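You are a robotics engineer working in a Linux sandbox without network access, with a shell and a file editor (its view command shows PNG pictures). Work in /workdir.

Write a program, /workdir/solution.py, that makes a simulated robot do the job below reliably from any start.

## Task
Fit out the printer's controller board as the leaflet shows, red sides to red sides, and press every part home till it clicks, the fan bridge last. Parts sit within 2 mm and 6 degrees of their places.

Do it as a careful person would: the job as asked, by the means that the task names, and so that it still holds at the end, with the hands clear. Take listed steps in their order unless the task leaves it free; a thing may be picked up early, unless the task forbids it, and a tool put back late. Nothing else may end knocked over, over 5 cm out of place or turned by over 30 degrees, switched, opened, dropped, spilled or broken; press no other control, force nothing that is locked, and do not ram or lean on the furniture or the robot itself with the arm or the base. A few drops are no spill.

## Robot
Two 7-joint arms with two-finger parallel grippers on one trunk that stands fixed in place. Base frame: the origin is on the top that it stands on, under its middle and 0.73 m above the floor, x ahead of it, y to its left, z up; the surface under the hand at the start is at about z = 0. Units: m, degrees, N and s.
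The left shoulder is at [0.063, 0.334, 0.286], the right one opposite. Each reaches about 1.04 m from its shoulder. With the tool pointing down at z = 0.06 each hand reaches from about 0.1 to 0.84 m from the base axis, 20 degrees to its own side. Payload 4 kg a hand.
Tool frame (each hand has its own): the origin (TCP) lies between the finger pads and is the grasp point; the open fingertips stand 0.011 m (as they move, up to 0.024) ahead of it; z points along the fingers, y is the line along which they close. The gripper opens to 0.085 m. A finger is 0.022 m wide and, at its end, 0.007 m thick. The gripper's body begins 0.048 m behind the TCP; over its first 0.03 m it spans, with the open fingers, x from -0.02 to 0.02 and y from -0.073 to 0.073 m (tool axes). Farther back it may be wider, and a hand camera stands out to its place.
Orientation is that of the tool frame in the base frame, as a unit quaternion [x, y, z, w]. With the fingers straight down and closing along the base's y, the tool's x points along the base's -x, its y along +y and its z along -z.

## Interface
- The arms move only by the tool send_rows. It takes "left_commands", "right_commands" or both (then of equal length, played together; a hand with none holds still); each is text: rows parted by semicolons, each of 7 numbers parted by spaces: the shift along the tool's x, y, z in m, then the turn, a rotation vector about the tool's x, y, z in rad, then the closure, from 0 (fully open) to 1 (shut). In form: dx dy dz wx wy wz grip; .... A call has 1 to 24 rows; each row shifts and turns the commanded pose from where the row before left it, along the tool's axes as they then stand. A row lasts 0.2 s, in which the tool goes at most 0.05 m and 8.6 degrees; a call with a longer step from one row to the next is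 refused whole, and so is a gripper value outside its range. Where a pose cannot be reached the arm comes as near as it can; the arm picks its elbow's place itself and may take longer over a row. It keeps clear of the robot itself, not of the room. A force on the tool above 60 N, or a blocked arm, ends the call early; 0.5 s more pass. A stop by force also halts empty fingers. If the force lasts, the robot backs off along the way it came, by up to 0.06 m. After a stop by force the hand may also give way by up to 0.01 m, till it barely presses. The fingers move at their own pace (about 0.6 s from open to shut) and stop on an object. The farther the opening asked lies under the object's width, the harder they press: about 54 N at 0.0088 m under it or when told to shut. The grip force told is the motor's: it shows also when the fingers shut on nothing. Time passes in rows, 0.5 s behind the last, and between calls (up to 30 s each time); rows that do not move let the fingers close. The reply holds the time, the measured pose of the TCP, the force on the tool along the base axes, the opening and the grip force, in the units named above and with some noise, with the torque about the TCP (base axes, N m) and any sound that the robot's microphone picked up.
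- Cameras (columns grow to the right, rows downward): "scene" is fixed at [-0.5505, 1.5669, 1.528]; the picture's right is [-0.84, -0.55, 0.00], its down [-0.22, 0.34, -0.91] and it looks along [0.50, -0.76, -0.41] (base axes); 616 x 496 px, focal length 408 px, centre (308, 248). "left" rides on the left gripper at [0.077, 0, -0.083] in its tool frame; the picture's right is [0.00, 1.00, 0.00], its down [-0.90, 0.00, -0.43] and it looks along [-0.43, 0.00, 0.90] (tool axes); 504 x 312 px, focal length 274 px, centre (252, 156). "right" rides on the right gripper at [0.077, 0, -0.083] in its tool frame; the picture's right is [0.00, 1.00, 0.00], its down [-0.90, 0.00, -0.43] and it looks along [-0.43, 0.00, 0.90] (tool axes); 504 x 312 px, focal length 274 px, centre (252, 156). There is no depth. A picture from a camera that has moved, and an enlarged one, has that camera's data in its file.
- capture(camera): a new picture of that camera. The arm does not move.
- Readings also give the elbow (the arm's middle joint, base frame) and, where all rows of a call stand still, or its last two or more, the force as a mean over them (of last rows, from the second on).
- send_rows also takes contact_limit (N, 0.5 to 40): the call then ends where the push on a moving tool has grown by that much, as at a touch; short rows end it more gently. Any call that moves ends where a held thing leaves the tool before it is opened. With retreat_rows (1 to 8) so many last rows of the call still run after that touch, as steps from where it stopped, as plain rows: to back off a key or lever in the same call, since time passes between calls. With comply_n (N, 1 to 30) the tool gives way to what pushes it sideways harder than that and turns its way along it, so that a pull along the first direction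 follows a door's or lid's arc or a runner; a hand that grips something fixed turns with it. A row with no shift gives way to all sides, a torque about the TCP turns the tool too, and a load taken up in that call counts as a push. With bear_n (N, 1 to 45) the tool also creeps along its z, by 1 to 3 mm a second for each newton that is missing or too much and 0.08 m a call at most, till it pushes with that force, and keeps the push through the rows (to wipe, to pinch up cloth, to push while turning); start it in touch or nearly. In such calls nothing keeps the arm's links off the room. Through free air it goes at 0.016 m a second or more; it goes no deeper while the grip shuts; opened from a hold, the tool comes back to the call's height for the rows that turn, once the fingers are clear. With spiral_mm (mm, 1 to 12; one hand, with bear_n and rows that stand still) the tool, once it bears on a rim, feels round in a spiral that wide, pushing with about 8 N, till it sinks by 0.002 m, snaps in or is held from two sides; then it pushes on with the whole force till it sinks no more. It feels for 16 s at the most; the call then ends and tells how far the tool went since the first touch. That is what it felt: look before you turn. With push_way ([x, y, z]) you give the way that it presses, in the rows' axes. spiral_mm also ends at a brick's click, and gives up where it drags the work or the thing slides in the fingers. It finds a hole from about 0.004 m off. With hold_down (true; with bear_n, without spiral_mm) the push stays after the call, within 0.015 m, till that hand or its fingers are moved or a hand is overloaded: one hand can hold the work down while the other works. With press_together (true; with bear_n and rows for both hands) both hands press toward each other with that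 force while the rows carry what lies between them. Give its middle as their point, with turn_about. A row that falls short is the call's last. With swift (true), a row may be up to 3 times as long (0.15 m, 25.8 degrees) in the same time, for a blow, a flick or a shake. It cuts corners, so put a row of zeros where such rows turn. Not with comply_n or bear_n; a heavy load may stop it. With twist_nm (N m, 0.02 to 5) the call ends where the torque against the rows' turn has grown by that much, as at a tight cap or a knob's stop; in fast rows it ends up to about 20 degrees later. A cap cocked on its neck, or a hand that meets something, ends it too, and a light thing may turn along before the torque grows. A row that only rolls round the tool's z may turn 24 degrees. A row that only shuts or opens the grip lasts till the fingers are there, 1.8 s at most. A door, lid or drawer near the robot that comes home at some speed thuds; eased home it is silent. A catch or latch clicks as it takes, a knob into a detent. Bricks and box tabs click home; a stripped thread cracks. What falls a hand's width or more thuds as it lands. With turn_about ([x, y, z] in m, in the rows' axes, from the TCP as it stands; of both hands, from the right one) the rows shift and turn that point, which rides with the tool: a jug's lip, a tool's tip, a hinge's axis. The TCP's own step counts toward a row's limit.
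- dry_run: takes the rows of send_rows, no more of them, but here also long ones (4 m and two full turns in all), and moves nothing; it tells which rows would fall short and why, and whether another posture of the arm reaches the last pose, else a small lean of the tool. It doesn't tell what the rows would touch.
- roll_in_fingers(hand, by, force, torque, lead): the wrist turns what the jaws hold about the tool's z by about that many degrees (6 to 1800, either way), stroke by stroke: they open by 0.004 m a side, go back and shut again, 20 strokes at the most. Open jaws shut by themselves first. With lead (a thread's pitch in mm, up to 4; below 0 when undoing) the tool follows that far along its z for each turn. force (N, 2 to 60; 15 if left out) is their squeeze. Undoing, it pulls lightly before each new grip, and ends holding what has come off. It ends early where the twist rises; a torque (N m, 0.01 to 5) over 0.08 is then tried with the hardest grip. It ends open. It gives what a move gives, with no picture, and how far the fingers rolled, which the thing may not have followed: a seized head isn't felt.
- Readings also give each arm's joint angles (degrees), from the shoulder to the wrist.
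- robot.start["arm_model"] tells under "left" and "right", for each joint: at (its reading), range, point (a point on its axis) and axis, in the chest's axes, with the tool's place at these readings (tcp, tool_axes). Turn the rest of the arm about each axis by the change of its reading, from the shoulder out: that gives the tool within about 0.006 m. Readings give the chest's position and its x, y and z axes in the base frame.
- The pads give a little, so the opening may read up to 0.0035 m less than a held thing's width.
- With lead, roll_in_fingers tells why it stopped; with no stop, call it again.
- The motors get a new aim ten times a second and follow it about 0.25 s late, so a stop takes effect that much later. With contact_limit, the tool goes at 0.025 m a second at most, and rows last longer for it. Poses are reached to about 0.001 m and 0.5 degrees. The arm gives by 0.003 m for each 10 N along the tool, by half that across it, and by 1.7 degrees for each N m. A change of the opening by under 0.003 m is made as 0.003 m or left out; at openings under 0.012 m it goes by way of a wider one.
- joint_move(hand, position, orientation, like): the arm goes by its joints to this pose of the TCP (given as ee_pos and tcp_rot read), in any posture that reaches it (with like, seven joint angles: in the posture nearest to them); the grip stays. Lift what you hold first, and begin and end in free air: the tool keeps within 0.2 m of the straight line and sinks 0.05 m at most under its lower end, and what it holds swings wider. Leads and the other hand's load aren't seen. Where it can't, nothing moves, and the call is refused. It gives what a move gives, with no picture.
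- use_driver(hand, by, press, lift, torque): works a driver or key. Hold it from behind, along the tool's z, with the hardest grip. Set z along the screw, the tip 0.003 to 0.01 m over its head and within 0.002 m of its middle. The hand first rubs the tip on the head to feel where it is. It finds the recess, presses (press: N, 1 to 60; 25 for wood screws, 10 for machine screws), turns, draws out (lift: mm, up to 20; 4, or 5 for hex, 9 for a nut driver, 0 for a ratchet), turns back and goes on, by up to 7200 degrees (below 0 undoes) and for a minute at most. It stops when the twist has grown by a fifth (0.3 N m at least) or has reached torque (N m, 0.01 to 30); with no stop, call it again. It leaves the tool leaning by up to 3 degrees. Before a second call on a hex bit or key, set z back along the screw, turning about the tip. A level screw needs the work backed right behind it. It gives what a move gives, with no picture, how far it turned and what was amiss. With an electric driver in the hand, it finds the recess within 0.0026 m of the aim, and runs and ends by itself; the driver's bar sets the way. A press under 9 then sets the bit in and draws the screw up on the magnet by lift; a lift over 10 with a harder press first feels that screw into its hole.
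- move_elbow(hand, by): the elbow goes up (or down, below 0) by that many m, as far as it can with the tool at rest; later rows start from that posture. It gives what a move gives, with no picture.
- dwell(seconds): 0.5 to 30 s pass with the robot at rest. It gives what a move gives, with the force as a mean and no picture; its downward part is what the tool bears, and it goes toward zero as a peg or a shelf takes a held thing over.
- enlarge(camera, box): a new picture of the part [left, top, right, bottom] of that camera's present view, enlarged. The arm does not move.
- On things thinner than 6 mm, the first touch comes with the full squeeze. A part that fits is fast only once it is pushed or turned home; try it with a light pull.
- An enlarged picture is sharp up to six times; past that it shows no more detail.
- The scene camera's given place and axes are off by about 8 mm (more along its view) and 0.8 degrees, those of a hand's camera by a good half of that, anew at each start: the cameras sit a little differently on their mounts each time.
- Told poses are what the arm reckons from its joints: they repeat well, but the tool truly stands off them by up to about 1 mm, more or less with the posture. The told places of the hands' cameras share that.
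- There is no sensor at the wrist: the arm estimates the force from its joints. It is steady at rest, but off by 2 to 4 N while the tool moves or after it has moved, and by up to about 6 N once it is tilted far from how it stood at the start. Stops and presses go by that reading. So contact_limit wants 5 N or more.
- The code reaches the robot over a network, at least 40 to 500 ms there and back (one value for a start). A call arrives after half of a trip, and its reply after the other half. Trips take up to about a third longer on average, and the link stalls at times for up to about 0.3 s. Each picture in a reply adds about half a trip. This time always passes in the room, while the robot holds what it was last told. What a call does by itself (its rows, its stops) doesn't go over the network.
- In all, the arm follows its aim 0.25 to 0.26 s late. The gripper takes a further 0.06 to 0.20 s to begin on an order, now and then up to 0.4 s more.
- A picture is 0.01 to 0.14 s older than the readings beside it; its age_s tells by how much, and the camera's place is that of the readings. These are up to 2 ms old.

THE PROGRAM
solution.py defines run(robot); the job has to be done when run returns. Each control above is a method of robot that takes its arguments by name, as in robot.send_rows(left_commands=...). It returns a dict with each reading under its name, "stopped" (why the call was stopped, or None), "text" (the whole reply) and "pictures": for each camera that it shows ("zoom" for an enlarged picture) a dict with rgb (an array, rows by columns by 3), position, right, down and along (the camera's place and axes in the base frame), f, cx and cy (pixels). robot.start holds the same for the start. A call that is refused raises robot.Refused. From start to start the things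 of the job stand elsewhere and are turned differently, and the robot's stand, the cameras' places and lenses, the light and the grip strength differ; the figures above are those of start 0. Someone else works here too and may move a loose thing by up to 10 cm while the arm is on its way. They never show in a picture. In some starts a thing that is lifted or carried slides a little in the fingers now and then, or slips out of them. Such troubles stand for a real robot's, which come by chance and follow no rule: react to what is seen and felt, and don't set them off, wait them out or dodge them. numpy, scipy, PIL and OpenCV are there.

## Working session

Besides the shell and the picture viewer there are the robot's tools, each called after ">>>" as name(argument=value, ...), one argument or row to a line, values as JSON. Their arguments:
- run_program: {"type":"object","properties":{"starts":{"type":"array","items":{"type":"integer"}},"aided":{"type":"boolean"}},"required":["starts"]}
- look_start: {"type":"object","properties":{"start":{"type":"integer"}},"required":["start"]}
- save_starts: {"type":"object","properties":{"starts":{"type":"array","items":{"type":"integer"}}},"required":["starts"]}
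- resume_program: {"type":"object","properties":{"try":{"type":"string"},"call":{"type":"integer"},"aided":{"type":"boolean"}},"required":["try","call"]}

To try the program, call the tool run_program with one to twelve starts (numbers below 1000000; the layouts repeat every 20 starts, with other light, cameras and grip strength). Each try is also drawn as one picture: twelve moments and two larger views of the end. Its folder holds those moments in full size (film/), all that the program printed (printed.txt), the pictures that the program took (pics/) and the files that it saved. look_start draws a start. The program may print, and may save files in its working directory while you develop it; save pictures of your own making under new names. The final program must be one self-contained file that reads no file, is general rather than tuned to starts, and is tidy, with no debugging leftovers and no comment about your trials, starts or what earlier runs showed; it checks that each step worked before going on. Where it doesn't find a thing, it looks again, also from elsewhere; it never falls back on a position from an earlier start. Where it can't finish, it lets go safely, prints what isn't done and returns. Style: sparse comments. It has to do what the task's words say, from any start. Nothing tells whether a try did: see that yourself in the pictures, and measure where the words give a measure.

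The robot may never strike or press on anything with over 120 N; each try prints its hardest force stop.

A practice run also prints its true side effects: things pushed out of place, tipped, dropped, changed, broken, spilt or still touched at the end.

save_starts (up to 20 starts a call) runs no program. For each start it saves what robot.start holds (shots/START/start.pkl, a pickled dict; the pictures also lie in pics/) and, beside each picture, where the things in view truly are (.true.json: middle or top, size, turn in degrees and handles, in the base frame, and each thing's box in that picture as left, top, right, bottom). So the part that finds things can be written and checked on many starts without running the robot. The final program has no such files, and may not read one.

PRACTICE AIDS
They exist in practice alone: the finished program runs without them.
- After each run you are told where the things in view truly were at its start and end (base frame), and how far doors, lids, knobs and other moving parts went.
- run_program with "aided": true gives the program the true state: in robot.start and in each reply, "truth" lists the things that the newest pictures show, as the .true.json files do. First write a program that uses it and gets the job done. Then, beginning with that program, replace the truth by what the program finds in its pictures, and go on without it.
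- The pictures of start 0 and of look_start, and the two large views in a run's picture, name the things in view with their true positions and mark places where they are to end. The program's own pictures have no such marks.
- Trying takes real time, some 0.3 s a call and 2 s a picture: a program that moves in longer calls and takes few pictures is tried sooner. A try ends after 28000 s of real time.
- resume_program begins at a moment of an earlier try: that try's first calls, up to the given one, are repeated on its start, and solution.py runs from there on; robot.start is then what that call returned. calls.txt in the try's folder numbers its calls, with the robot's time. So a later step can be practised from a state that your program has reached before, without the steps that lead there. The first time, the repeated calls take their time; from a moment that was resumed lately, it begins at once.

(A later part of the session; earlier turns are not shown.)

```bash
cd /workdir && cat dev/j_look.py dev/k_job.py
```

```text
# ---------------------------------------------------------------- looking

class Lost(Trouble):
    """A part is not where it was thought to be."""


AROUND = range(0, 360, 45)


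class Eyes(Arms):
    """Keeps the list of things true by looking at them."""

    def zoom(self, hand, low, high):
        return self.call("enlarge", camera=hand, box=[*map(float, low), *map(float, high)])["pictures"]["zoom"]

    def pixel(self, hand, point):
        x, y, z = apply(inv(self.tool(hand) @ CAMERA @ self.mount[hand]), point)
        return PICTURE / 2 + FOCAL * np.array([x, y]) / max(z, 0.01), z

    def picture(self, hand, point, size):
        """An enlargement in which a thing of that size at that point fits."""
        centre, depth = self.pixel(hand, point)
        half = PICTURE / 2 / np.clip(PICTURE[1] * depth / (FOCAL * size), 1, 6)
        centre = np.clip(centre, half, PICTURE - half)
        return View(self, hand, self.zoom(hand, centre - half, centre + half))

    def panorama(self, hand):
        """The whole view at twice the size."""
        tiles = [[self.zoom(hand, PICTURE / 2 * (u, v), PICTURE / 2 * (u + 1, v + 1)) for u in (0, 1)] for v in (0, 1)]
        return View(self, hand, {**tiles[0][0], "rgb": np.vstack([np.hstack([t["rgb"] for t in row]) for row in tiles])})

    def rest(self):
        self.call("dwell", seconds=0.6)

    def vantages(self, hand, point, azimuths, lean, distances, subject=None):
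        """Places from which a hand's camera has a point in sight, as (cost, azimuth, tool pose, posture); the cheapest first."""
        found = []
        for azimuth, distance in itertools.product(azimuths, distances):
            eye = (view_pose(point, distance, azimuth, lean) @ CAMERA)[:3, 3]
            sight = chain(eye, point + 0.06 * unit(eye - point), 12, 0.01)
            if any(a == azimuth for _, a, _, _ in found) or ball_gap(sight, np.r_[TRUNK, COLUMNS, self.balls(OTHER[hand])[:-7]]) < 0:
                continue
            if any(t.shape.cast(apply(inv(t.pose), eye), ((point - eye) @ t.pose[:3, :3])[None]).min() < 1 - 0.012 / distance for t in self.standing(subject)):
                continue
            for roll in range(0, 360, 90):
                T = view_pose(point, distance, azimuth, lean, roll)
                for cost, q in self.choices(hand, T)[:1]:
                    if ball_gap(sight[2:], arm_balls(hand, q, np.zeros((0, 4)))[0, :13]) > 0:
                        found.append((cost + 20 * distance, azimuth, T, q))
        return sorted(found, key=lambda f: f[0])

    def face(self, hand, point, azimuths, lean, distances, subject=None):
        """Turn a hand's camera on a point; gives the azimuth it looks from, or None."""
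        for cost, azimuth, T, q in self.vantages(hand, point, azimuths, lean, distances, subject)[:3]:
            if self.reach(hand, q, T):
                self.rest()
                return azimuth
        return None

    def visit(self, stances):
        for hand, T in stances:
            self.park(OTHER[hand])
            if self.choices(hand, T):
                self.travel(hand, T)
                self.rest()
                yield hand

    def overview(self, attempt):
        """Stances from which the hands together see the whole bench; later attempts look from elsewhere."""
        stances, y = [], self.board.pose[1, 3]
        for hand in HANDS[::-1]:
            if attempt == 0:
                stances += [(hand, view_pose((x, y + dy * SIDE[hand], 0), 0.48, roll=roll)) for x, dy, roll in ((0.25, 0.2, 0), (0.22, 0.12, 180))]
                continue
            self.park(hand)
            for x, dy in ((0.12, 0.02), (0.34, 0.05), (0.34, 0.28), (0.12, 0.28)):
                point = np.array([x, y + dy * SIDE[hand], 0.05])
                some = self.vantages(hand, point, np.add(AROUND, 15 * attempt), 25, (0.36, 0.45))
                stances += [(hand, some[self.random.integers(len(some))][2])] if some else []
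        return stances

    def set_up(self):
        """Find the board, the leaflet and the way the cameras sit, and then all the rest."""
        wall = Thing("wall", WALL, pose((0.385, 1.2, 0), turn((0, 1, 0), 20)))
        self.things = [wall, Thing("robot", FEET, np.eye(4)), Thing("robot", MAST, np.eye(4))]
        for hand in HANDS:
            self.move(hand, shifted(self.tool(hand), UP * max(0.37 - self.tool(hand)[2, 3], 0)), 0.04)
        for hand in self.visit([(h, view_pose((0.24, y, 0), 0.5)) for h, y in (("right", 0.1), ("right", -0.1), ("left", 0.3), ("left", 0.1))]):
            self.board = find_board(View(self, hand, self.call("capture", camera=hand)["pictures"][hand]), self.random)
            if self.board:
                break
        else:
            raise Trouble("the board is not to be seen")
        centre, far, near = self.board.middle, [], []
        self.things += [self.board, Thing("neighbours", NEIGHBOURS, pose((0, centre[1] - 0.46, 0)))]
        cover = Thing("cover", Shape([block("any", 230, 0, 250, 500, 0, 50)]), pose((0, centre[1], 0)))
        self.things.append(cover)
        for hand in HANDS[::-1]:
            far += [self.panorama(hand) for _ in self.visit([s for s in self.overview(0) if s[0] == hand])]
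            for azimuths, lean in (((90, 45, 135), 35), ((0, 180), 25), ((270, 315, 225), 35), ((45, 225), 30), ((135, 315), 30)):
                if self.face(hand, centre, azimuths, lean, (0.24, 0.32, 0.4), cover) is not None:
                    near.append(self.picture(hand, centre, 0.14))
        self.things.remove(cover)
        support = calibrate(self.board, near + far, self.random)
        debug("calibrated", len(near), len(far), support, self.board.pose[:3, 3], [untwist(m) * 1000 for m in self.mount.values()])
        if support < 0.5:
            raise Trouble("the board does not look as it should")
        wall.pose[1, 3] = self.board.pose[1, 3] - 0.35
        self.things.append(find_leaflet(far, self.board))
        self.survey(0, far)

    def survey(self, attempt, views=None):
        """Find the holders and the loose parts anew."""
        for hand in HANDS:
            self.set_opening(hand, FULL_OPENING)
        stances = self.overview(attempt)
        views = views or [self.panorama(hand) for hand in self.visit(stances)]
        fixed = [t for t in self.things if not t.loose and t.name != "holder"]
        scans = [Scan(view, fixed) for view in views]
        holders = find_holders(scans, self.board, self.random)
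        big = max(holders, [t for t in self.things if t.name == "holder"], key=len) + find_bridge(scans, self.board)
        spots, zooms = find_spots(scans, self.board), []
        self.things = fixed + big
        for hand in self.visit(stances[::-1]):
            zooms.append([])
            for _, point, _ in spots:
                if (np.abs(self.pixel(hand, point)[0] / PICTURE - 0.5) < 0.48).all() and not showing(zooms[-1], point, 0.025):
                    zooms[-1].append(self.picture(hand, point, 0.05))
        for part in find_parts(spots, zooms, self.things, self.random):
            if sum(t.name == part.name for t in self.things) < sum(seat[0] == part.name for seat in SEATS):
                self.things.append(part)
        debug_survey(self, views)

    def locate(self, part, views, anew=False, wander=0.6):
        """Fit a part's pose, starting from where it is thought to be; gives the pose and the edge support."""
        shape, point, others = part.shape, part.middle, self.standing(part)
        views = showing(views, point, 0.004) or views
        if part.name == "bridge":
            return fit_edges(shape, part.pose, views, (4, 3) + REACHES, (3, 3, 3, 5, 5, 5), nearby(others, point, 0.1), wander)
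        scans = [Scan(view, [t for t in others if t.name != "wall"], point) for view in views]
        stages = [(12, 16, 2.5, 10), (6, 20, 1.5, 5), (3, 24, 0.6, 2)]
        poses = [part.pose, *search(shape, np.tile(part.pose, (12, 1, 1)), scans, stages, self.random)[0]]
        if anew:
            poses += [T for _, T in guesses(shape, point, None, scans, self.random)[:5]]
        T, support, _ = refine(shape, poses, scans, nearby(others, point), wander)
        if part.name not in KEYED and angle(T, part.pose) > 90:
            T = T @ HALF_TURN
        return T, support

    def inspect(self, part):
        """Look at a part from near by and from two sides, and place it and its neighbours anew."""
        point, views, azimuths = part.middle, [], AROUND
        for hand in sorted(HANDS, key=lambda h: (0.2 - point[1]) * SIDE[h]):
            while len(views) < 2:
                self.park(OTHER[hand])
                self.set_opening(hand, FULL_OPENING)
                azimuth = self.face(hand, point, azimuths, 30, np.array([0.22, 0.3, 0.38]) + 0.5 * part.shape.radius, part)
                if azimuth is None:
                    break
                views.append(self.picture(hand, point, 0.035 + 1.7 * part.shape.radius))
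                azimuths = [a for a in azimuths if 80 < (a - azimuth) % 360 < 280]
        T, support = self.locate(part, views, anew=True) if views else (None, 0)
        debug_fit("inspect", part, T, support, views)
        if support < 0.55:
            raise Lost(f"the {part.name} is not where it was")
        part.pose, part.views = T, views
        for other in self.standing(part):
            if other.loose and other.name != "bridge" and len(showing(views, other.middle, 0.006)) == 2:
                T, support = self.locate(other, views)
                other.pose = T if support > 0.6 else other.pose

    def register(self, view):
        """Shift a view so that it has the board just where it is known to be."""
        T, support = fit_edges(BOARD, self.board.pose, [view], REACHES, (2, 2, 2, 0.15, 0.15, 0.15), [(t.shape, t.pose) for t in self.things if t.name in SHAPES])
        debug("register", view.hand, round(float(support), 2), (T[:3, 3] - self.board.pose[:3, 3]) / MM)
        if support > 0.35:
            view.told = self.board.pose @ inv(T) @ view.told
        return view

# ---------------------------------------------------------------- the job

APPROACH = 0.06


class Job(Eyes):

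    def seat_poses(self, name, place):
        T = self.board.pose @ pose(np.array(place) * MM)
        return [T] if name in KEYED else [T, T @ HALF_TURN]

    def reaches(self, hand, part, T, grasp, loaded=False):
        """Postures above a grasp of a part at a pose: drawn back along the fingers, or lifted with the part."""
        goal = T @ grasp.local
        start = shifted(goal, UP * (APPROACH + part.shape.radius / 2)) if loaded else backed(goal, APPROACH)
        gear = self.gear(hand, grasp.opening, (part, grasp) if loaded else None)
        return start, self.choices(hand, start, (goal, grasp.opening), gear, other=False, but=part)

    def takes(self, hand, part, seats, level):
        """Upright grasps above a level with which a hand can put the part in, each with its seat."""
        ground = Ground(self.standing(part), seats[0][:3, 3])
        return [(g, S) for S in seats for grasp in grasps(part, [(S, ground)], 5, above=level) if abs(grasp.local[1, 1]) > 0.9
                for g in grasp.both_ways() if self.reaches(hand, part, S, g, True)[1]]

    def plan(self, part, T, seats):
        """The best way to pick a part at a pose: cost, hand, grasp, and the seat if that hand puts it in itself."""
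        others, waist = self.standing(part), WAIST[part.name] * MM
        here, there = (T, Ground(others, apply(T, part.shape.middle), Thing(part.name, part.shape, T))), Ground(others, seats[0][:3, 3])
        ways = [(g.cost, g, S) for S in seats for g in grasps(part, [here, (S, there)], 46)]
        ways += [(g.cost + 3, g, None) for g in grasps(part, [here], below=waist - 0.7 * MM)]
        givers = [h for h in HANDS if self.takes(OTHER[h], part, seats, waist + 0.7 * MM)] if any(S is None for _, _, S in ways) else []
        found = []
        for cost, grasp, S in sorted(ways, key=lambda w: w[0]):
            if found and cost > min(f[0] for f in found):
                break
            for hand, g in itertools.product(givers if S is None else HANDS, grasp.both_ways()):
                there = [(0,)] if S is None else self.reaches(hand, part, S, g, True)[1]
                here = there and self.reaches(hand, part, T, g)[1]
                if here:
                    found.append((cost + 0.05 * (here[0][0] + there[0][0]) + (S is None and g.local[2, 0] > 0), hand, g, S))
        return min(found, key=lambda f: f[0], default=None)

    def open_to(self, hand, width):
        if 0.3 * MM < abs(self.opening(hand) - width) < 4 * MM:
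            self.set_opening(hand, width + 9 * MM)
        self.set_opening(hand, width)

    def grip(self, hand, part, grasp, squeeze):
        self.set_opening(hand, grasp.width - squeeze)
        debug("grip", hand, grasp.width, self.opening(hand), self.reply[hand + "_gripper_force"])
        if not max(grasp.width - 4 * MM, 0.6 * MM) < self.opening(hand) < grasp.width + 1.5 * MM or self.reply[hand + "_gripper_force"] < 5:
            self.set_opening(hand, grasp.opening)
            raise Lost(f"the {hand} hand did not get hold of the {part.name}")

    def measure(self, hand, views, wander=0.6):
        """See how the part sits in the fingers."""
        part, grasp = self.held[hand]
        T, support = self.locate(part, views, wander=wander)
        debug_fit("held", part, T, support, views)
        if support < 0.4:
            raise Trouble(f"the {part.name} is not in the {hand} hand as it should be")
        part.pose, grasp.local = T, inv(T) @ self.tool(hand)

    def close_up(self, hand, part):
        return self.picture(hand, part.middle, 0.015 + 1.9 * part.shape.radius)

    def pick(self, hand, part, grasp, squeeze):
        start, postures = self.reaches(hand, part, part.pose, grasp)
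        self.open_to(hand, grasp.opening)
        self.travel(hand, start, postures)
        self.move(hand, backed(part.pose @ grasp.local, 0.035))
        view, others = self.close_up(hand, part), nearby(self.standing(part), part.middle, 0.05)
        T, _ = fit_edges(part.shape, part.pose, [view, *part.views], REACHES, (2, 2, 2, 4, 4, 4), others)
        support = fit_edges(part.shape, T, [view], (0.4, 0.3), (0.3, 0.3, 0.3, 1, 1, 1), others)[1]
        debug_fit("pick", part, T, support, [view])
        if support < 0.4 or gap(T, part.pose) > 4 * MM:
            raise Lost(f"the {part.name} has moved")
        part.pose, goal = T, T @ grasp.local
        try:
            self.move(hand, backed(goal, 0.025), exact=True)
            self.move(hand, goal, 0.003, contact_limit=8)
            self.grip(hand, part, grasp, squeeze)
        except Trouble as trouble:
            self.line(hand, start)
            raise Lost(str(trouble))
        self.held[hand] = part, grasp
        self.move(hand, shifted(goal, 0.015 * UP), 0.005)
        self.move(hand, shifted(start, 0.015 * UP))
        self.measure(hand, [self.close_up(hand, part)])

    def meeting(self, giver, part, held, takes):
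        """A pose in the air, low and off the board if it can be, at which both hands can hold the part."""
        taker, found = OTHER[giver], []
        for trial in range(2500):
            if len(found) >= 12 or (found and trial > 500):
                break
            take, seat = takes[trial % len(takes)]
            a, b = held.local[:3, 2], take.local[:3, 2]
            across = turn(UP, self.random.normal(0, 30)) @ turn((1, 0, 0), self.random.normal(0, 15)) @ [0, -SIDE[giver], 0]
            roll = self.random.uniform(-180, 180) if a @ b < -0.8 else self.random.normal(0, 25)
            R = turn(across, roll) @ Rotation.align_vectors([across, -UP], [a - b, a + b + 0.01], [np.inf, 1])[0].as_matrix()
            H = pose(self.random.uniform((0.16, -0.2, 0.08), (0.36, 0.2, 0.2 + 0.0003 * min(trial, 800))), R)
            give = self.choices(giver, H @ held.local, (backed(H @ held.local, 0.08), held.opening), other=False)
            get = give and self.choices(taker, backed(H @ take.local, 0.09), (H @ take.local, take.opening), self.gear(taker, take.opening), other=False)
            for (c1, q1), (c2, q2) in itertools.product(give[:2], get[:2]):
                if ball_gap(arm_balls(giver, q1, self.gear(giver))[0], arm_balls(taker, q2, self.gear(taker, take.opening))[0]) > 0.02:
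                    over_board = BOARD.distance(apply(inv(self.board.pose), H[None, :3, 3] * [1, 1, 0]))[0] < 0.04
                    found.append((0.3 * (c1 + c2) + 20 * H[2, 3] + 1.5 * over_board, H, take, seat, q1, q2))
                    break
        if not found:
            raise Trouble("the hands find no place to meet")
        debug("meeting", trial, len(found), min(found, key=lambda f: f[0])[1][:3, 3])
        return min(found, key=lambda f: f[0])[1:]

    def hand_over(self, giver, seats):
        taker, (part, held) = OTHER[giver], self.held[giver]
        level = max(held.level + 1.3 * MM, (WAIST[part.name] + 0.7) * MM)
        takes = [(g, S) for g, S in self.takes(taker, part, seats, level) if hands_apart(held, g) > 0]
        if not takes:
            raise Trouble(f"the {part.name} cannot be handed over as it is held")
        H, take, seat, q1, q2 = self.meeting(giver, part, held, takes)
        self.travel(giver, H @ held.local, [(0, q1)])
        self.open_to(taker, take.opening)
        self.travel(taker, backed(H @ take.local, 0.09), [(0, q2)], may_park=False)
        try:
            self.move(taker, backed(part.pose @ take.local, 0.03))
            self.measure(giver, [self.close_up(h, part) for h in (taker, giver)])
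            take.local[2, 3] += max(held.level + 1.2 * MM - take.level, 0)
            goal = part.pose @ take.local
            self.move(taker, backed(goal, 0.014), exact=True)
            self.move(taker, goal, 0.003, contact_limit=6)
            self.grip(taker, part, take, 9 * MM)
        except Trouble:
            self.line(taker, backed(self.tool(taker), 0.07))
            raise
        self.held[giver], self.held[taker] = None, (part, take)
        self.set_opening(giver, held.width + 9 * MM)
        self.move(giver, backed(self.tool(giver), 0.03), 0.008)
        self.move(giver, backed(self.tool(giver), 0.05))
        self.measure(taker, [self.close_up(h, part) for h in (taker, giver)])
        return seat

    def insert(self, hand, seat, rim):
        (part, grasp), watcher = self.held[hand], OTHER[hand]
        start, postures = self.reaches(hand, part, seat, grasp, True)
        if not postures:
            raise Trouble(f"the {part.name} cannot be put in as it is held")
        self.park(watcher)
        self.travel(hand, start, postures)
        hover = shifted(seat, UP * (rim - seat[2, 3] + 3 * MM))
        self.move(hand, shifted(hover, 0.012 * UP) @ grasp.local)
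        self.set_opening(watcher, FULL_OPENING)
        eye = apply(self.tool(hand), CAMERA[:3, 3]) - seat[:3, 3]
        azimuths = np.degrees(np.arctan2(eye[1], eye[0])) + np.array([70, 90, 115, 140, 220, 245, 270, 290])
        watching = any(self.face(watcher, hover[:3, 3], azimuths, lean, (0.24, 0.32, 0.42), self.board) is not None for lean in (55, 45))
        for _ in range(4):
            self.move(hand, hover @ grasp.local, 0.005, exact=True, contact_limit=6)
            views = [self.picture(h, hover[:3, 3] + 0.003 * UP, 0.03 + 1.7 * part.shape.radius) for h in [hand] + [watcher] * watching]
            self.measure(hand, [self.register(view) for view in views], wander=0.2)
            debug("hover error", untwist(inv(hover) @ part.pose) * np.repeat([1000, 57.3], 3))
            if gap(part.pose, hover) < 0.3 * MM and angle(part.pose, hover) < 1.0:
                break
        self.move(hand, hover @ grasp.local, exact=True)
        clicks = self.clicks
        self.line(hand, seat @ grasp.local, 0.001, contact_limit=6)
        debug("touch", untwist(inv(seat) @ part.pose) * np.repeat([1000, 57.3], 3), self.reply[hand + "_wrist_force"], self.clicks - clicks)
        way = (-UP @ self.tool(hand)[:3, :3]).tolist()
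        for force in (12, 22, 33, 45):
            self.send(hand, self.still(hand, 8), bear_n=force, push_way=way)
            debug("press", force, untwist(inv(seat) @ part.pose) * np.repeat([1000, 57.3], 3), self.reply[hand + "_wrist_force"], self.clicks - clicks)
            if self.clicks > clicks:
                break
        self.held[hand] = None
        self.set_opening(hand, grasp.width + 6 * MM)
        self.move(hand, backed(self.tool(hand), 0.035), 0.008)
        views = [self.picture(h, seat[:3, 3] + 0.012 * UP, 0.03 + 1.7 * part.shape.radius) for h in [hand] + [watcher] * watching]
        part.pose = seat
        T, support = fit_edges(part.shape, seat, [self.register(view) for view in views], REACHES, (1, 1, 3, 3, 3, 3), nearby(self.standing(part), part.middle, 0.1), 0.2)
        debug_fit("seated", part, T, support, views)
        part.loose = False
        self.move(hand, backed(self.tool(hand), 0.04))

    def fit(self, name, place, rim):
        seats = self.seat_poses(name, place)
        parts = [t for t in self.things if t.loose and t.name == name]
        part = min(parts, key=lambda p: (self.plan(p, p.pose, seats) or [99])[0])
        self.inspect(part)
        plan = self.plan(part, part.pose, seats)
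        if not plan:
            raise Trouble("no plan")
        cost, hand, grasp, seat = plan
        debug("plan", name, part.middle, round(cost, 1), hand, grasp.width, grasp.opening, lean(part.pose @ grasp.local), seat is None)
        self.park(OTHER[hand])
        self.pick(hand, part, grasp, 3 * MM if seat is None else 9 * MM)
        if seat is None:
            seat, hand = self.hand_over(hand, seats), OTHER[hand]
        self.insert(hand, seat, self.board.pose[2, 3] + rim * MM)


def run(robot):
    job = Job(robot)
    job.set_up()
    for seat in SEATS:
        try:
            job.fit(*seat)
        except Trouble as trouble:
            print("TROUBLE", trouble)
            if any(job.held.values()):
                return
```

```bash
cd /workdir && cat dev/dbg.py dev/replay.py dev/st.py dev/held.py dev/show.py dev/cmp.py probes/survey.py; free -m; nproc
```

```text
import pickle as _pickle, time as _time
np.set_printoptions(precision=3, suppress=True, linewidth=200)
_S = {"n": 0, "calls": 0, "t": 0.0}


def debug(*a):
    with open("/dev/stdout" if _S.get("echo") else "log.txt", "a") as f:
        print(f"[{_S['calls']} {_S['t']:.0f}s]", *[round(float(x), 4) if isinstance(x, (float, np.floating)) else x for x in a], file=f)


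def debug_reply(arms, control, arguments):
    _S["calls"] += 1
    _S["t"] = arms.reply["time_s"]
    if control in ("enlarge", "capture"):
        return
    lines = [l for l in arms.reply["text"].splitlines() if not l.startswith(("left_", "right_", "time_s", "chest", "truth", "sound: none", "left joints allow", "right joints allow", "stops so far"))]
    if lines and lines != _S.get("lines"):
        debug("  reply", control, {k: v for k, v in arguments.items() if k in ("hand", "contact_limit", "bear_n", "spiral_mm")}, " | ".join(lines)[:400])
    _S["lines"] = lines


def _draw(v, shape, T, im=None):
    im = np.ascontiguousarray(v.rgb[:, :, ::-1]) if im is None else im
    if hasattr(shape, "points"):
        for u in v.project(apply(T, shape.points[shape.outline(apply(inv(T), v.pose[:3, 3]))])):
            if 0 <= u[0] < im.shape[1] - 1 and 0 <= u[1] < im.shape[0] - 1:
                im[int(round(u[1])), int(round(u[0]))] = (255, 255, 0)
    return im


def debug_fit(what, part, T, support, views):
    _S["n"] += 1
    if T is None:
        return debug(what, part.name, "no views")
    debug(f"#{_S['n']}", what, part.name, round(float(support), 2), "change", untwist(inv(part.pose) @ T) * np.repeat([1000, 57.3], 3))
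    im = np.hstack([_draw(v, part.shape, T) for v in views])
    cv2.putText(im, f"{_S['n']} {what} {support:.2f}", (3, 14), 0, .5, (0, 255, 255), 1)
    cv2.imwrite(f"f{_S['n']:03d}_{what}.jpg", im)
    _pickle.dump((part.name, part.pose, T, [(v.hand, cv2.imencode(".png", v.rgb)[1], v.f, v.centre, v.pose, [(s.lo[0, 1] * 2, P) for s, P in v.fingers], v.gain) for v in views]), open(f"f{_S['n']:03d}.pkl", "wb"))


def debug_survey(job, views):
    _S["n"] += 1
    debug(f"#{_S['n']}", "survey", [(t.name, (t.middle * 1000).round().astype(int).tolist(), round(180 - lean(t.pose))) for t in job.things if t.loose or t.name in ("holder", "leaflet")])
    ims = []
    for v in views[:4]:
        im = None
        for t in job.things:
            im = _draw(v, t.shape, t.pose, im)
        ims.append(im)
    ims += [0 * ims[0]] * (4 - len(ims))
    cv2.imwrite(f"f{_S['n']:03d}_survey.jpg", np.vstack([np.hstack(ims[:2]), np.hstack(ims[2:])]))
    _pickle.dump([(t.name, t.pose, t.loose, HOLDERS.index(t.shape) if t.name == "holder" else t.shape is MAST) for t in job.things], open(f"things{_S['n']:03d}.pkl", "wb"))


def _shape_key(shape):
    for k, v in [*SHAPES.items(), ("BOARD", BOARD), ("H0", HOLDERS[0]), ("H1", HOLDERS[1]), ("LEAFLET", LEAFLET), ("WALL", WALL), ("NEIGHBOURS", NEIGHBOURS), ("FEET", FEET), ("MAST", MAST)]:
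        if v is shape:
            return k


def _state(job):
    things = [t for t in job.things if _shape_key(t.shape)]
    return dict(things=[(t.name, _shape_key(t.shape), {k: v for k, v in vars(t).items() if k not in ("name", "shape", "views")}) for t in things],
                held={h: v and (things.index(v[0]), vars(v[1])) for h, v in job.held.items() if not v or v[0] in things},
                mount=job.mount, gain=job.gain, closure=job.closure, reply={k: v for k, v in job.reply.items() if k.startswith(("left_", "right_", "time"))})


def _restore(robot, state):
    shapes = {**SHAPES, "BOARD": BOARD, "H0": HOLDERS[0], "H1": HOLDERS[1], "LEAFLET": LEAFLET, "WALL": WALL, "NEIGHBOURS": NEIGHBOURS, "FEET": FEET, "MAST": MAST}
    robot.start["pictures"] = {h: {"rgb": np.full((4, 4, 3), 128.0)} for h in HANDS}
    job = Job(robot)
    job.mount.update(state["mount"])
    job.gain, job.closure = state["gain"], state["closure"]
    job.reply = {**state["reply"], **job.reply}
    for name, key, more in state["things"]:
        job.things.append(Thing(name, shapes[key], None))
        vars(job.things[-1]).update(more)
    job.board = next(t for t in job.things if t.name == "board")
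    for h, v in state["held"].items():
        if v:
            g = Grasp(None, None, None)
            vars(g).update(v[1])
            job.held[h] = job.things[v[0]], g
    return job


_call = Arms.call


def _logged_call(self, control, **arguments):
    if type(self.robot).__name__ != "Fake":
        with open("states.pkl", "ab") as f:
            _pickle.dump((_S["calls"], _state(self)), f)
    reply = _call(self, control, **arguments)
    debug_reply(self, control, arguments)
    return reply


Arms.call = _logged_call
import sys, glob, json, pickle, cv2, numpy as np, re
sys.path.insert(0,'/workdir/dev'); import st
rgb=lambda f: cv2.imread(f)[:,:,::-1].copy()
def pictures(run):
    d=f'/workdir/runs/{run}'
    calls=[int(l.split()[0]) for l in open(d+'/calls.txt') if 'enlarge' in l]
    return [(n,{**json.load(open(f[:-3]+'json')),'file':f}) for n,f in zip(calls,sorted(glob.glob(d+'/pics/*_zoom.png'), key=lambda f:int(f.split('/')[-1].split('_')[0])))]
def scene(m,run,k=1):
    d=f'/workdir/runs/{run}'; log=open(d+'/log.txt').read()
    robot=st.Fake(); robot.start={'pictures':{h:{'rgb':rgb(f'{d}/pics/000_{h}.png')} for h in m.HANDS}}
    job=m.Job(robot)
    for h,v in zip(m.HANDS,re.findall(r'array\(\[(.*?)\]\)',re.search('calibrated.*',log)[0])): job.mount[h]=m.twist(np.array(eval(v))/1000)
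    for name,T,loose,key in pickle.load(open(f'{d}/things{k:03d}.pkl','rb')):
        sh=m.SHAPES.get(name) or {'board':m.BOARD,'wall':m.WALL,'leaflet':m.LEAFLET,'neighbours':m.NEIGHBOURS,'robot':m.MAST if key else m.FEET,'holder':m.HOLDERS[int(key)]}[name]
        job.things.append(m.Thing(name,sh,T)); job.things[-1].loose=loose
    job.board=[t for t in job.things if t.name=='board'][0]
    job.reply={'left_joint angles':[-42.8,5.4,4.1,96.6,-0.6,78.2,136.9],'right_joint angles':[-43.9,5.1,2.8,96.9,-0.3,77.8,-43.4],'left_opening':.0851,'right_opening':.0851}
    for h in m.HANDS: place(m,job,h)
    return job
def place(m,job,h,T=None):
    if T is None:
        P,R=m.forward(h,job.joints(h)); T=m.pose(P[0,-1],R[0])
    job.reply[h+'_ee_pos']=T[:3,3]; job.reply[h+'_tcp_rot']=m.Rotation.from_matrix(T[:3,:3]).as_quat()
def view(m,job,hand,p,im=None):
    place(m,job,hand,m.pose(p['position'],m.Rotation.from_matrix(np.array([p[k] for k in ('right','down','along')]).T).as_matrix())@m.inv(m.CAMERA))
    v=m.View(job,hand,{**p,'rgb':rgb(p['file']) if im is None else im}); place(m,job,hand); return v
def survey(m, run):
    P=pictures(run); log=open(f'/workdir/runs/{run}/log.txt').read()
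    cal=int(re.search(r'\[(\d+) \d+s\] calibrated',log)[1]); end=int(re.search(r'\[(\d+) \d+s\] #1 survey',log)[1])
    job=scene(m,run); far=[]; zooms=[]; i=0
    while i<len(P):
        n,p=P[i]
        if n<=cal and i+3<len(P) and P[i+3][0]==n+3 and abs(p['f']-548)<15:
            im=[rgb(q['file']) for _,q in P[i:i+4]]
            far.append(view(m,job,'right' if len(far)<2 else 'left',p,np.vstack([np.hstack(im[:2]),np.hstack(im[2:])]))); i+=4; continue
        if cal<n<=end:
            if P[i-1][0]!=n-1 or not zooms: zooms.append([])
            zooms[-1].append(view(m,job,min(far,key=lambda v:np.linalg.norm(v.told[:3,3]-p['position'])).hand,p))
        i+=1
    return job,far,zooms
if __name__=='__main__':
    import resource,time
    m=st.lib(); m._S['echo']=sys.argv[1]=='v'
    for run in sys.argv[2:]:
        job,far,zooms=survey(m,run); t=time.time()
        fixed=[t for t in job.things if not t.loose and t.name!='holder']
        print(run,'leaflet',m.find_leaflet(far,job.board).middle,[t.middle for t in fixed if t.name=='leaflet'],flush=True)
        scans=[m.Scan(v,fixed) for v in far]
        big=m.find_holders(scans,job.board,job.random)+m.find_bridge(scans,job.board)
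        spots=m.find_spots(scans,job.board)
        parts=m.find_parts(spots,zooms,fixed+big,job.random)
        print(run,[(t.name,(t.middle*1000).round().astype(int).tolist()) for t in big+parts],len(parts),'%.0fs'%(time.time()-t),resource.getrusage(0).ru_maxrss//1024,'MB',flush=True)
"""offline: load(run, call) -> (namespace, job);  cli: st.py RUN CALL probe.py -> solution.py"""
import sys, glob, pickle, base64
def source():
    return "".join(open(f).read() for f in sorted(glob.glob('/workdir/dev/[a-z]_*.py')) + ['/workdir/dev/dbg.py'])
def state(run, call):
    found = None
    with open(f'/workdir/runs/{run}/states.pkl', 'rb') as f:
        while True:
            try: n, s = pickle.load(f)
            except EOFError: return found
            if n <= call: found = s
class Fake:
    offline = True
    start = {}
    class Refused(Exception): pass
def lib():
    import types
    m = types.ModuleType('sol'); open('/tmp/sol_src.py','w').write(source()); exec(compile(source(), '/tmp/sol_src.py', 'exec'), m.__dict__); return m
def load(run, call, m=None):
    m = m or lib()
    return m, m._restore(Fake(), state(run, call))
if __name__ == '__main__':
    run, call, probe = sys.argv[1], int(sys.argv[2]), sys.argv[3]
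    s = base64.b64encode(pickle.dumps(state(run, call))).decode()
    open('/workdir/solution.py', 'w').write(source() + open(probe).read() + f'''

def run(robot):
    import base64
    _S["calls"] = {call}
    probe(_restore(robot, _pickle.loads(base64.b64decode("{s}"))))
''')
import sys, pickle, glob, cv2, numpy as np
sys.path.insert(0,'/workdir/dev'); import st
m = st.lib()
def views_of(f):
    name, prior, T, vs = pickle.load(open(f,'rb'))
    out=[]
    for hand, png, fo, centre, P, fingers, gain in vs:
        v = m.View.__new__(m.View)
        v.hand, v.mounts, v.rgb, v.f, v.centre, v.told, v.gain, v.nudge = hand, {hand: np.eye(4)}, cv2.imdecode(png,1), fo, centre, P, gain, np.zeros(6)
        v.size = np.array(v.rgb.shape[1::-1]); v.fingers=[(m.finger_shape(o), Pp) for o,Pp in fingers]
        v.smooth = cv2.GaussianBlur(np.sqrt(v.rgb.astype(np.float32) / 255), (0, 0), 0.9)
        out.append(v)
    return name, prior, T, out
if __name__=='__main__':
  for f in sorted(glob.glob(f'/workdir/runs/{sys.argv[1]}/f*_held.jpg')):
    name, prior, T, views = views_of(f.replace('_held.jpg','.pkl'))
    sh=m.SHAPES[name]
    tool=min(views[0].fingers,key=lambda f:m.gap(f[1],prior))[1]
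    closing=np.abs((m.inv(prior)@tool)[:3,1])
    A,sa=m.fit_edges(sh,prior,views,m.REACHES,np.r_[1.5-0.7*closing,1+2*closing],wander=0.3)
    B,sb=m.fit_edges(sh,T,views,(0.4,0.3),np.r_[1.5-0.7*closing,1+2*closing],wander=0.3)
    k=np.repeat([1000,57.3],3)
    print(f[-12:-9],name[:8].ljust(8),len(views),'%.2f'%sa,(m.untwist(m.inv(prior)@A)*k).round(1),' old %.2f'%sb,(m.untwist(m.inv(prior)@T)*k).round(1))
import sys,glob,cv2,numpy as np
d=glob.glob(f'/workdir/runs/{sys.argv[1]}')[0]; fs=[]
for a in sys.argv[2:]:
    if '-' in a and a[0].isdigit():
        lo,hi=map(int,a.split('-')); fs+=[f for n in range(lo,hi+1) for f in glob.glob(f'{d}/f{n:03d}_*.jpg')]
    elif a.isdigit(): fs+=glob.glob(f'{d}/f{int(a):03d}_*.jpg')
    else: fs+=sorted(glob.glob(f'{d}/f*_{a}.jpg'))
ims=[cv2.imread(f) for f in fs]
if len(ims)==1: cv2.imwrite('/workdir/pics/v.png',ims[0]); sys.exit()
t=[im[:,i:i+504] for im in ims if im.shape[0]==312 for i in range(0,im.shape[1],504)]
t=[x[:,62:442] for x in t]
k=0
for f,im in zip(fs,ims):
    if im.shape[0]==312:
        t[k]=np.ascontiguousarray(t[k]); cv2.putText(t[k],f.split('/')[-1][1:-4],(3,305),0,.5,(0,255,255),1); k+=im.shape[1]//504
C=min(5,len(t)); t+=[0*t[0]]*(-len(t)%C)
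cv2.imwrite('/workdir/pics/v.png',np.vstack([np.hstack(t[i:i+C]) for i in range(0,len(t),C)]))
import sys,glob,json,re,numpy as np
NAMES={'blue motor driver':'blue driver','gold motor driver':'gold driver','grey relay':'relay','green terminal plug':'plug','memory stick':'stick','fan bridge':'bridge','driver holder':'holder','fuse holder':'holder','red fuse':'red fuse','blue fuse':'blue fuse'}
def truth(n):
    out=[]
    for f in glob.glob(f'/workdir/shots/{n%20}/pics/*.true.json'):
        for t in json.load(open(f))['things']:
            if t['name'] in NAMES and not any(np.allclose(t['centre'],c) for _,c in out): out.append((NAMES[t['name']],np.array(t['centre'])))
    return out
for l in sys.stdin:
    r=re.match(r'(\d+_start(\d+)) (\[.*\]) (.*)',l)
    if not r: continue
    found=eval(r[3]); msg=[]
    for name,c in truth(int(r[2])):
        d=[np.linalg.norm(np.array(p)-c*1000) for k,p in found if k==name]
        if not d or min(d)>3: msg.append((name,d and round(min(d),1)))
    print(r[1],r[4],'holders',sum(k=='holder' for k,_ in found),'bridge',sum(k=='bridge' for k,_ in found),'BAD' if msg else '',msg, [f for f in found if f[0]=='blue fuse'] if r[2] in('2','3','18') else '')

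def run(robot):
    job = Job(robot)
    job.set_up()
    job.rest()
    print(len([t for t in job.things if t.loose]), sorted(t.name[:6] for t in job.things if t.loose) == sorted(s[0][:6] for s in SEATS))
               total        used        free      shared  buff/cache   available
Mem:            3984         299        3741          13         135        3685
Swap:              0           0           0
2
```

```bash
cd /workdir && ls runs/016_start4 runs/016_start4/film | head -80; cat runs/016_start4/printed.txt | cut -c1-260 | head -120
```

```text
runs/016_start4:
calls.txt
f001_survey.jpg
f002.pkl
f002_inspect.jpg
f003.pkl
f003_pick.jpg
f004.pkl
f004_held.jpg
f005.pkl
f005_held.jpg
f006.pkl
f006_held.jpg
f007.pkl
f007_held.jpg
f008.pkl
f008_held.jpg
f009.pkl
f009_held.jpg
f010.pkl
f010_held.jpg
f011.pkl
f011_inspect.jpg
f012.pkl
f012_pick.jpg
f013.pkl
f013_held.jpg
f014.pkl
f014_held.jpg
f015.pkl
f015_held.jpg
f016.pkl
f016_held.jpg
f017.pkl
f017_held.jpg
f018.pkl
f018_inspect.jpg
f019.pkl
f019_pick.jpg
f020.pkl
f020_held.jpg
f021.pkl
f021_held.jpg
f022.pkl
f022_held.jpg
f023.pkl
f023_held.jpg
f024.pkl
f024_held.jpg
f025.pkl
f025_inspect.jpg
f026.pkl
f026_pick.jpg
f027.pkl
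f027_held.jpg
f028.pkl
f028_held.jpg
f029.pkl
f029_held.jpg
f030.pkl
f030_held.jpg
f031.pkl
f031_held.jpg
f032.pkl
f032_held.jpg
f033.pkl
f033_held.jpg
f034.pkl
f034_seated.jpg
f035.pkl
f035_inspect.jpg
f036.pkl
f036_pick.jpg
f037.pkl
f037_inspect.jpg
f038.pkl
f038_inspect.jpg
f039.pkl
f039_pick.jpg
f040.pkl
[6 9s] board [0.256 0.068 0.   ] 4375.686
[64 160s] calibrated 10 4 0.7714 [0.26  0.075 0.   ] [array([-1.303,  0.65 ,  6.177,  1.671,  1.645, -5.732]), array([ 6.285, -0.649,  2.033, -8.686, -1.406, -1.8  ])]
[122 230s] #1 survey [('leaflet', [540, 77, 107], 20), ('holder', [285, -116, 8], 0), ('holder', [286, 250, 8], 0), ('bridge', [367, 59, 22], 0), ('plug', [124, 167, 6], 90), ('relay', [146, 44, 7], 90), ('blue fuse', [317, -17, 1], 86), ('blue driver', [24, 1
[130 260s] #2 inspect blue driver 0.82 change [-0.409  0.683  0.063  0.1   -0.268 -0.073]
[130 260s] plan blue driver [0.024 0.144 0.007] 5.0 right 0.0203 0.0293 13.3521 True
[134 268s] #3 pick blue driver 0.85 change [ 0.05  -0.105  0.145 -0.021 -0.055  0.014]
[140 278s] grip right 0.0203 0.0205 18.4
[143 282s] #4 held blue driver 0.85 change [-0.323  0.235  0.023  0.126 -0.182  0.046]
[143 282s] meeting 39 12 [0.344 0.187 0.107]
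[149 307s] #5 held blue driver 0.83 change [-0.695 -0.144 -0.133  0.058  0.285  0.004]
[155 317s] grip left 0.0139 0.014 37.9
[160 322s] #6 held blue driver 0.81 change [-0.592  0.409 -0.095 -0.294  0.549 -0.03 ]
[162 330s] refused left 4 [139.3 -30.6 139.7 125.6 -18.2  43.  -74.6] [ 75.735  20.498  41.601 128.336 -22.951  37.682  72.396] [0.286 0.116 0.12 ]
[163 335s] refused left 3 [109.   -5.   92.2 126.8 -20.6  40.5  -0.9] [ 75.735  20.498  41.601 128.336 -22.951  37.682  72.396] [0.286 0.116 0.12 ]
[163 335s] refused left 2 [109.   -5.   92.2 126.8 -20.6  40.5  -0.9] [ 92.368   7.749  66.9   127.568 -21.775  39.091  35.748] [0.333 0.121 0.197]
[177 364s] register left 0.85 [-0.171  0.624 -0.123]
[177 364s] register right 0.88 [ 0.448 -0.05   0.065]
[177 364s] #7 held blue driver 0.69 change [ 1.924 -0.321 -1.095 -1.425 -7.297  1.215]
[177 364s] hover error [ 1.812 -0.577 -0.909 -1.473 -7.388  1.137]
[183 371s] register left 0.85 [-0.122  0.257 -0.169]
[183 371s] register right 0.91 [ 0.369 -0.039 -0.012]
[183 371s] #8 held blue driver 0.8 change [-1.675  0.224  0.442  0.34   5.761  0.054]
[183 371s] hover error [-1.331 -0.901  0.227  0.253  5.587  0.322]
[189 377s] register left 0.86 [-0.028  0.521  0.148]
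[189 377s] register right 0.89 [ 0.403 -0.041 -0.023]
[189 377s] #9 held blue driver 0.82 change [ 0.427  0.054  0.735 -0.365  0.898 -0.108]
[189 377s] hover error [ 0.639  0.36   0.872 -0.581  0.574 -0.02 ]
[195 383s] register left 0.86 [-0.254  0.404 -0.042]
[195 383s] register right 0.89 [ 0.429 -0.025 -0.033]
[195 383s] #10 held blue driver 0.82 change [ 0.26  -0.161  0.105 -0.084  0.528  0.33 ]
[195 383s] hover error [ 0.267  0.27  -0.028 -0.101  0.692  0.302]
[200 392s]   reply send_rows {'contact_limit': 6} stopped in row 9 (left hand): the force on the tool changed by as much as was asked; the commanded pose now lies on the row's line, as far along as the tool got
[200 392s] touch [-0.155  1.117  5.133 -0.188  0.134 -0.193] [-2.1, 0.1, 0.3] 0
[201 394s] press 12 [-0.054  1.124  4.834 -0.026  0.132 -0.193] [-2.3, 0.6, 10.3] 0
[202 396s] press 22 [ 0.499  0.677  4.133  0.054  0.05  -0.194] [-3.8, 2.4, 21.7] 0
[203 398s] press 33 [ 0.848  0.73   1.133  0.134 -0.032 -0.195] [-7.3, 3.4, 33.5] 0
[204 401s] press 45 [ 0.849  0.834  0.635  0.296 -0.037 -0.032] [-8.9, 4.7, 45.0] 0
TROUBLE the left hand fell short
[215 424s] #11 inspect blue driver 0.77 change [-0.617  1.821  2.414 18.762 -0.058 -0.534]
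[215 424s] plan blue driver [0.285 0.117 0.028] 0.7 right 0.0095 0.0185 4.0507 False
[219 431s] #12 pick blue driver 0.83 change [ 0.182  0.317  0.013 -0.004  0.237 -0.204]
[225 441s] grip right 0.0095 0.0097 49.8
[228 445s] #13 held blue driver 0.78 change [-0.249 -1.211 -0.841 -0.173  0.663 -0.358]
[240 469s] register right 0.83 [-0.229 -0.153 -0.122]
[240 469s] register left 0.86 [-0.213 -0.062  0.015]
[240 469s] #14 held blue driver 0.78 change [ 0.31  -0.071  0.184 -0.466 -0.257  0.144]
[240 469s] hover error [ 0.257  0.245  0.232 -0.563 -0.06   0.007]
[246 475s] register right 0.84 [-0.074 -0.019 -0.15 ]
[246 475s] register left 0.87 [-0.203 -0.071  0.025]
[246 475s] #15 held blue driver 0.77 change [-0.039  0.127  0.155  0.258  0.067  0.165]
[246 475s] hover error [0.124 0.722 0.993 0.377 0.023 0.289]
[252 481s] register right 0.83 [-0.009 -0.065 -0.143]
[252 481s] register left 0.87 [-0.213 -0.086  0.049]
[252 481s] #16 held blue driver 0.8 change [-0.074  0.582  0.327 -0.19   0.006 -0.215]
[252 481s] hover error [-0.274  0.056  0.611 -0.493 -0.029 -0.384]
[258 487s] register right 0.83 [ 0.086 -0.218  0.051]
[258 487s] register left 0.87 [-0.205 -0.028 -0.017]
[258 487s] #17 held blue driver 0.78 change [ 0.071 -0.072 -0.111  0.389  0.053  0.296]
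[258 487s] hover error [ 0.121 -0.297 -0.402  0.691  0.137 -0.099]
[263 496s]   reply send_rows {'contact_limit': 6} stopped in row 9 (right hand): the force on the tool changed by as much as was asked; the commanded pose now lies on the row's line, as far along as the tool got
[263 496s] touch [-0.02   0.082  5.026 -0.104 -0.09  -0.073] [-1.1, -0.7, 0.6] 0
[264 498s] press 12 [ 0.084  0.298  4.143 -0.233 -0.075  0.04 ] [-2.1, -3.3, 12.1] 0
[265 500s] press 22 [-0.095  0.624  2.258 -0.347  0.038  0.025] [-2.9, -4.6, 21.7] 0
[266 502s]   reply send_rows {'bear_n': 33} heard: snap
[266 502s] press 33 [ 0.129  0.125 -1.443 -0.347  0.167  0.124] [-4.6, -9.9, 34.5] 0
[267 505s] press 45 [ 0.132 -0.197 -2.696 -0.688  0.182  0.236] [-5.8, -12.9, 44.1] 0
TROUBLE the right hand fell short
[280 535s] #18 inspect blue driver 0.82 change [-0.035  0.712  2.158  0.636  0.038 -0.241]
[280 535s] plan blue driver [0.286 0.089 0.025] 0.4 right 0.0095 0.0185 0.1455 False
[284 545s] #19 pick blue driver 0.82 change [-0.125  0.05   0.372  0.102  0.153 -0.018]
[290 555s] grip right 0.0095 0.0097 49.7
[291 557s]   reply send_rows {} heard: pop
[293 559s] #20 held blue driver 0.66 change [-0.185 -0.467  0.609 -4.497  0.615  0.095]
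[305 577s] register right 0.82 [-0.138 -0.142 -0.309]
[305 577s] register left 0.83 [-0.238  0.747  0.397]
[305 577s] #21 held blue driver 0.76 change [ 0.18   0.961 -1.223  5.062 -0.429 -0.136]
[305 577s] hover error [ 0.012  1.654 -1.866  4.93  -0.414 -0.012]
[311 583s] register right 0.83 [ 0.015 -0.038 -0.314]
[311 583s] register left 0.81 [-0.235  0.686  0.301]
[311 583s] #22 held blue driver 0.76 change [ 0.052 -0.702 -1.212  0.489  0.057  0.201]
[311 583s] hover error [ 0.227 -0.586 -1.334  0.603 -0.131  0.185]
[317 589s] register right 0.82 [-0.066  0.099 -0.233]
[317 589s] register left 0.83 [-0.22   0.651  0.326]
[317 589s] #23 held blue driver 0.77 change [-0.12   0.366  0.445  0.083  0.131 -0.34 ]
[317 589s] hover error [ 0.425  0.406  0.428  0.114  0.112 -0.501]
[323 596s] register right 0.82 [-0.088  0.104  0.002]
[323 596s] register left 0.82 [-0.246  0.65   0.3  ]
[323 596s] #24 held blue driver 0.71 change [-0.053  0.221  0.192  0.04  -0.055  0.251]
[323 596s] hover error [0.483 0.047 1.013 0.498 0.062 0.209]
[328 604s]   reply send_rows {'contact_limit': 6} stopped in row 7 (right hand): the force on the tool changed by as much as was asked; the commanded pose now lies on the row's line, as far along as the tool got
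[328 604s] touch [-0.137  0.405  5.413 -0.19  -0.052  0.209] [-0.8, 1.2, 1.4] 0
[329 606s] press 12 [-0.139  0.679  4.11  -0.075 -0.052  0.209] [-1.2, -2.3, 11.5] 0
[330 608s] press 22 [-0.241  0.579  2.41  -0.075 -0.052  0.209] [-1.8, -4.6, 21.2] 0
[331 611s]   reply send_rows {'bear_n': 33} heard: snap
[331 611s] press 33 [-0.22   0.153 -1.293  0.039  0.062  0.208] [-6.3, -8.2, 33.0] 0
[332 613s] press 45 [-0.123  0.206 -3.287 -0.19   0.062  0.208] [-7.3, -12.1, 45.6] 0
TROUBLE the right hand fell short
[346 640s] #25 inspect gold driver 0.82 change [-0.59   0.029  0.204 -0.027 -1.992  2.644]
[346 640s] plan gold driver [0.148 0.39  0.008] 13.4 left 0.0203 0.0293 46.8368 True
[351 654s] #26 pick gold driver 0.81 change [ 0.175  0.224 -0.037  0.033  0.109  0.04 ]
[357 665s] grip left 0.0203 0.0202 18.1
[360 668s] #27 held gold driver 0.85 change [ 0.136 -0.31   1.344  1.041 -0.442 -0.272]
[360 668s] meeting 395 12 [ 0.296 -0.181  0.151]
[367 691s] #28 held gold driver 0.86 change [-0.573  0.479  0.223 -0.942  0.429 -0.078]
[373 701s] grip right 0.0139 0.014 41.1
[378 706s] #29 held gold driver 0.82 change [ 0.49   0.251 -0.966 -1.385  0.837 -0.35 ]
[392 741s] register right 0.82 [ 0.103 -0.196 -0.233]
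[392 741s] register left 0.85 [-0.354  0.299  0.012]
[392 741s] #30 held gold driver 0.76 change [ 0.429 -0.5   -0.496 -0.279 -0.005 -0.275]
[392 741s] hover error [ 0.575  0.153 -0.175 -0.197 -0.053 -0.27 ]
[398 747s] register right 0.83 [ 0.069  0.048 -0.268]
[398 747s] register left 0.86 [-0.349  0.27   0.007]
[398 747s] #31 held gold driver 0.79 change [-0.161 -0.248  0.392  0.017  0.399 -0.461]
[398 747s] hover error [-0.024 -0.229  0.817  0.06   0.26  -0.245]
[404 754s] register right 0.8 [0.266 0.088 0.031]
[404 754s] register left 0.86 [-0.259  0.247 -0.036]
[404 754s] #32 held gold driver 0.78 change [ 0.017  0.136 -0.203 -0.039 -0.748  0.03 ]
[404 754s] hover error [ 0.298  0.409  0.014  0.018 -0.495  0.271]
[410 760s] register right 0.83 [ 0.222 -0.065 -0.047]
[410 760s] register left 0.86 [-0.341  0.292  0.048]
```

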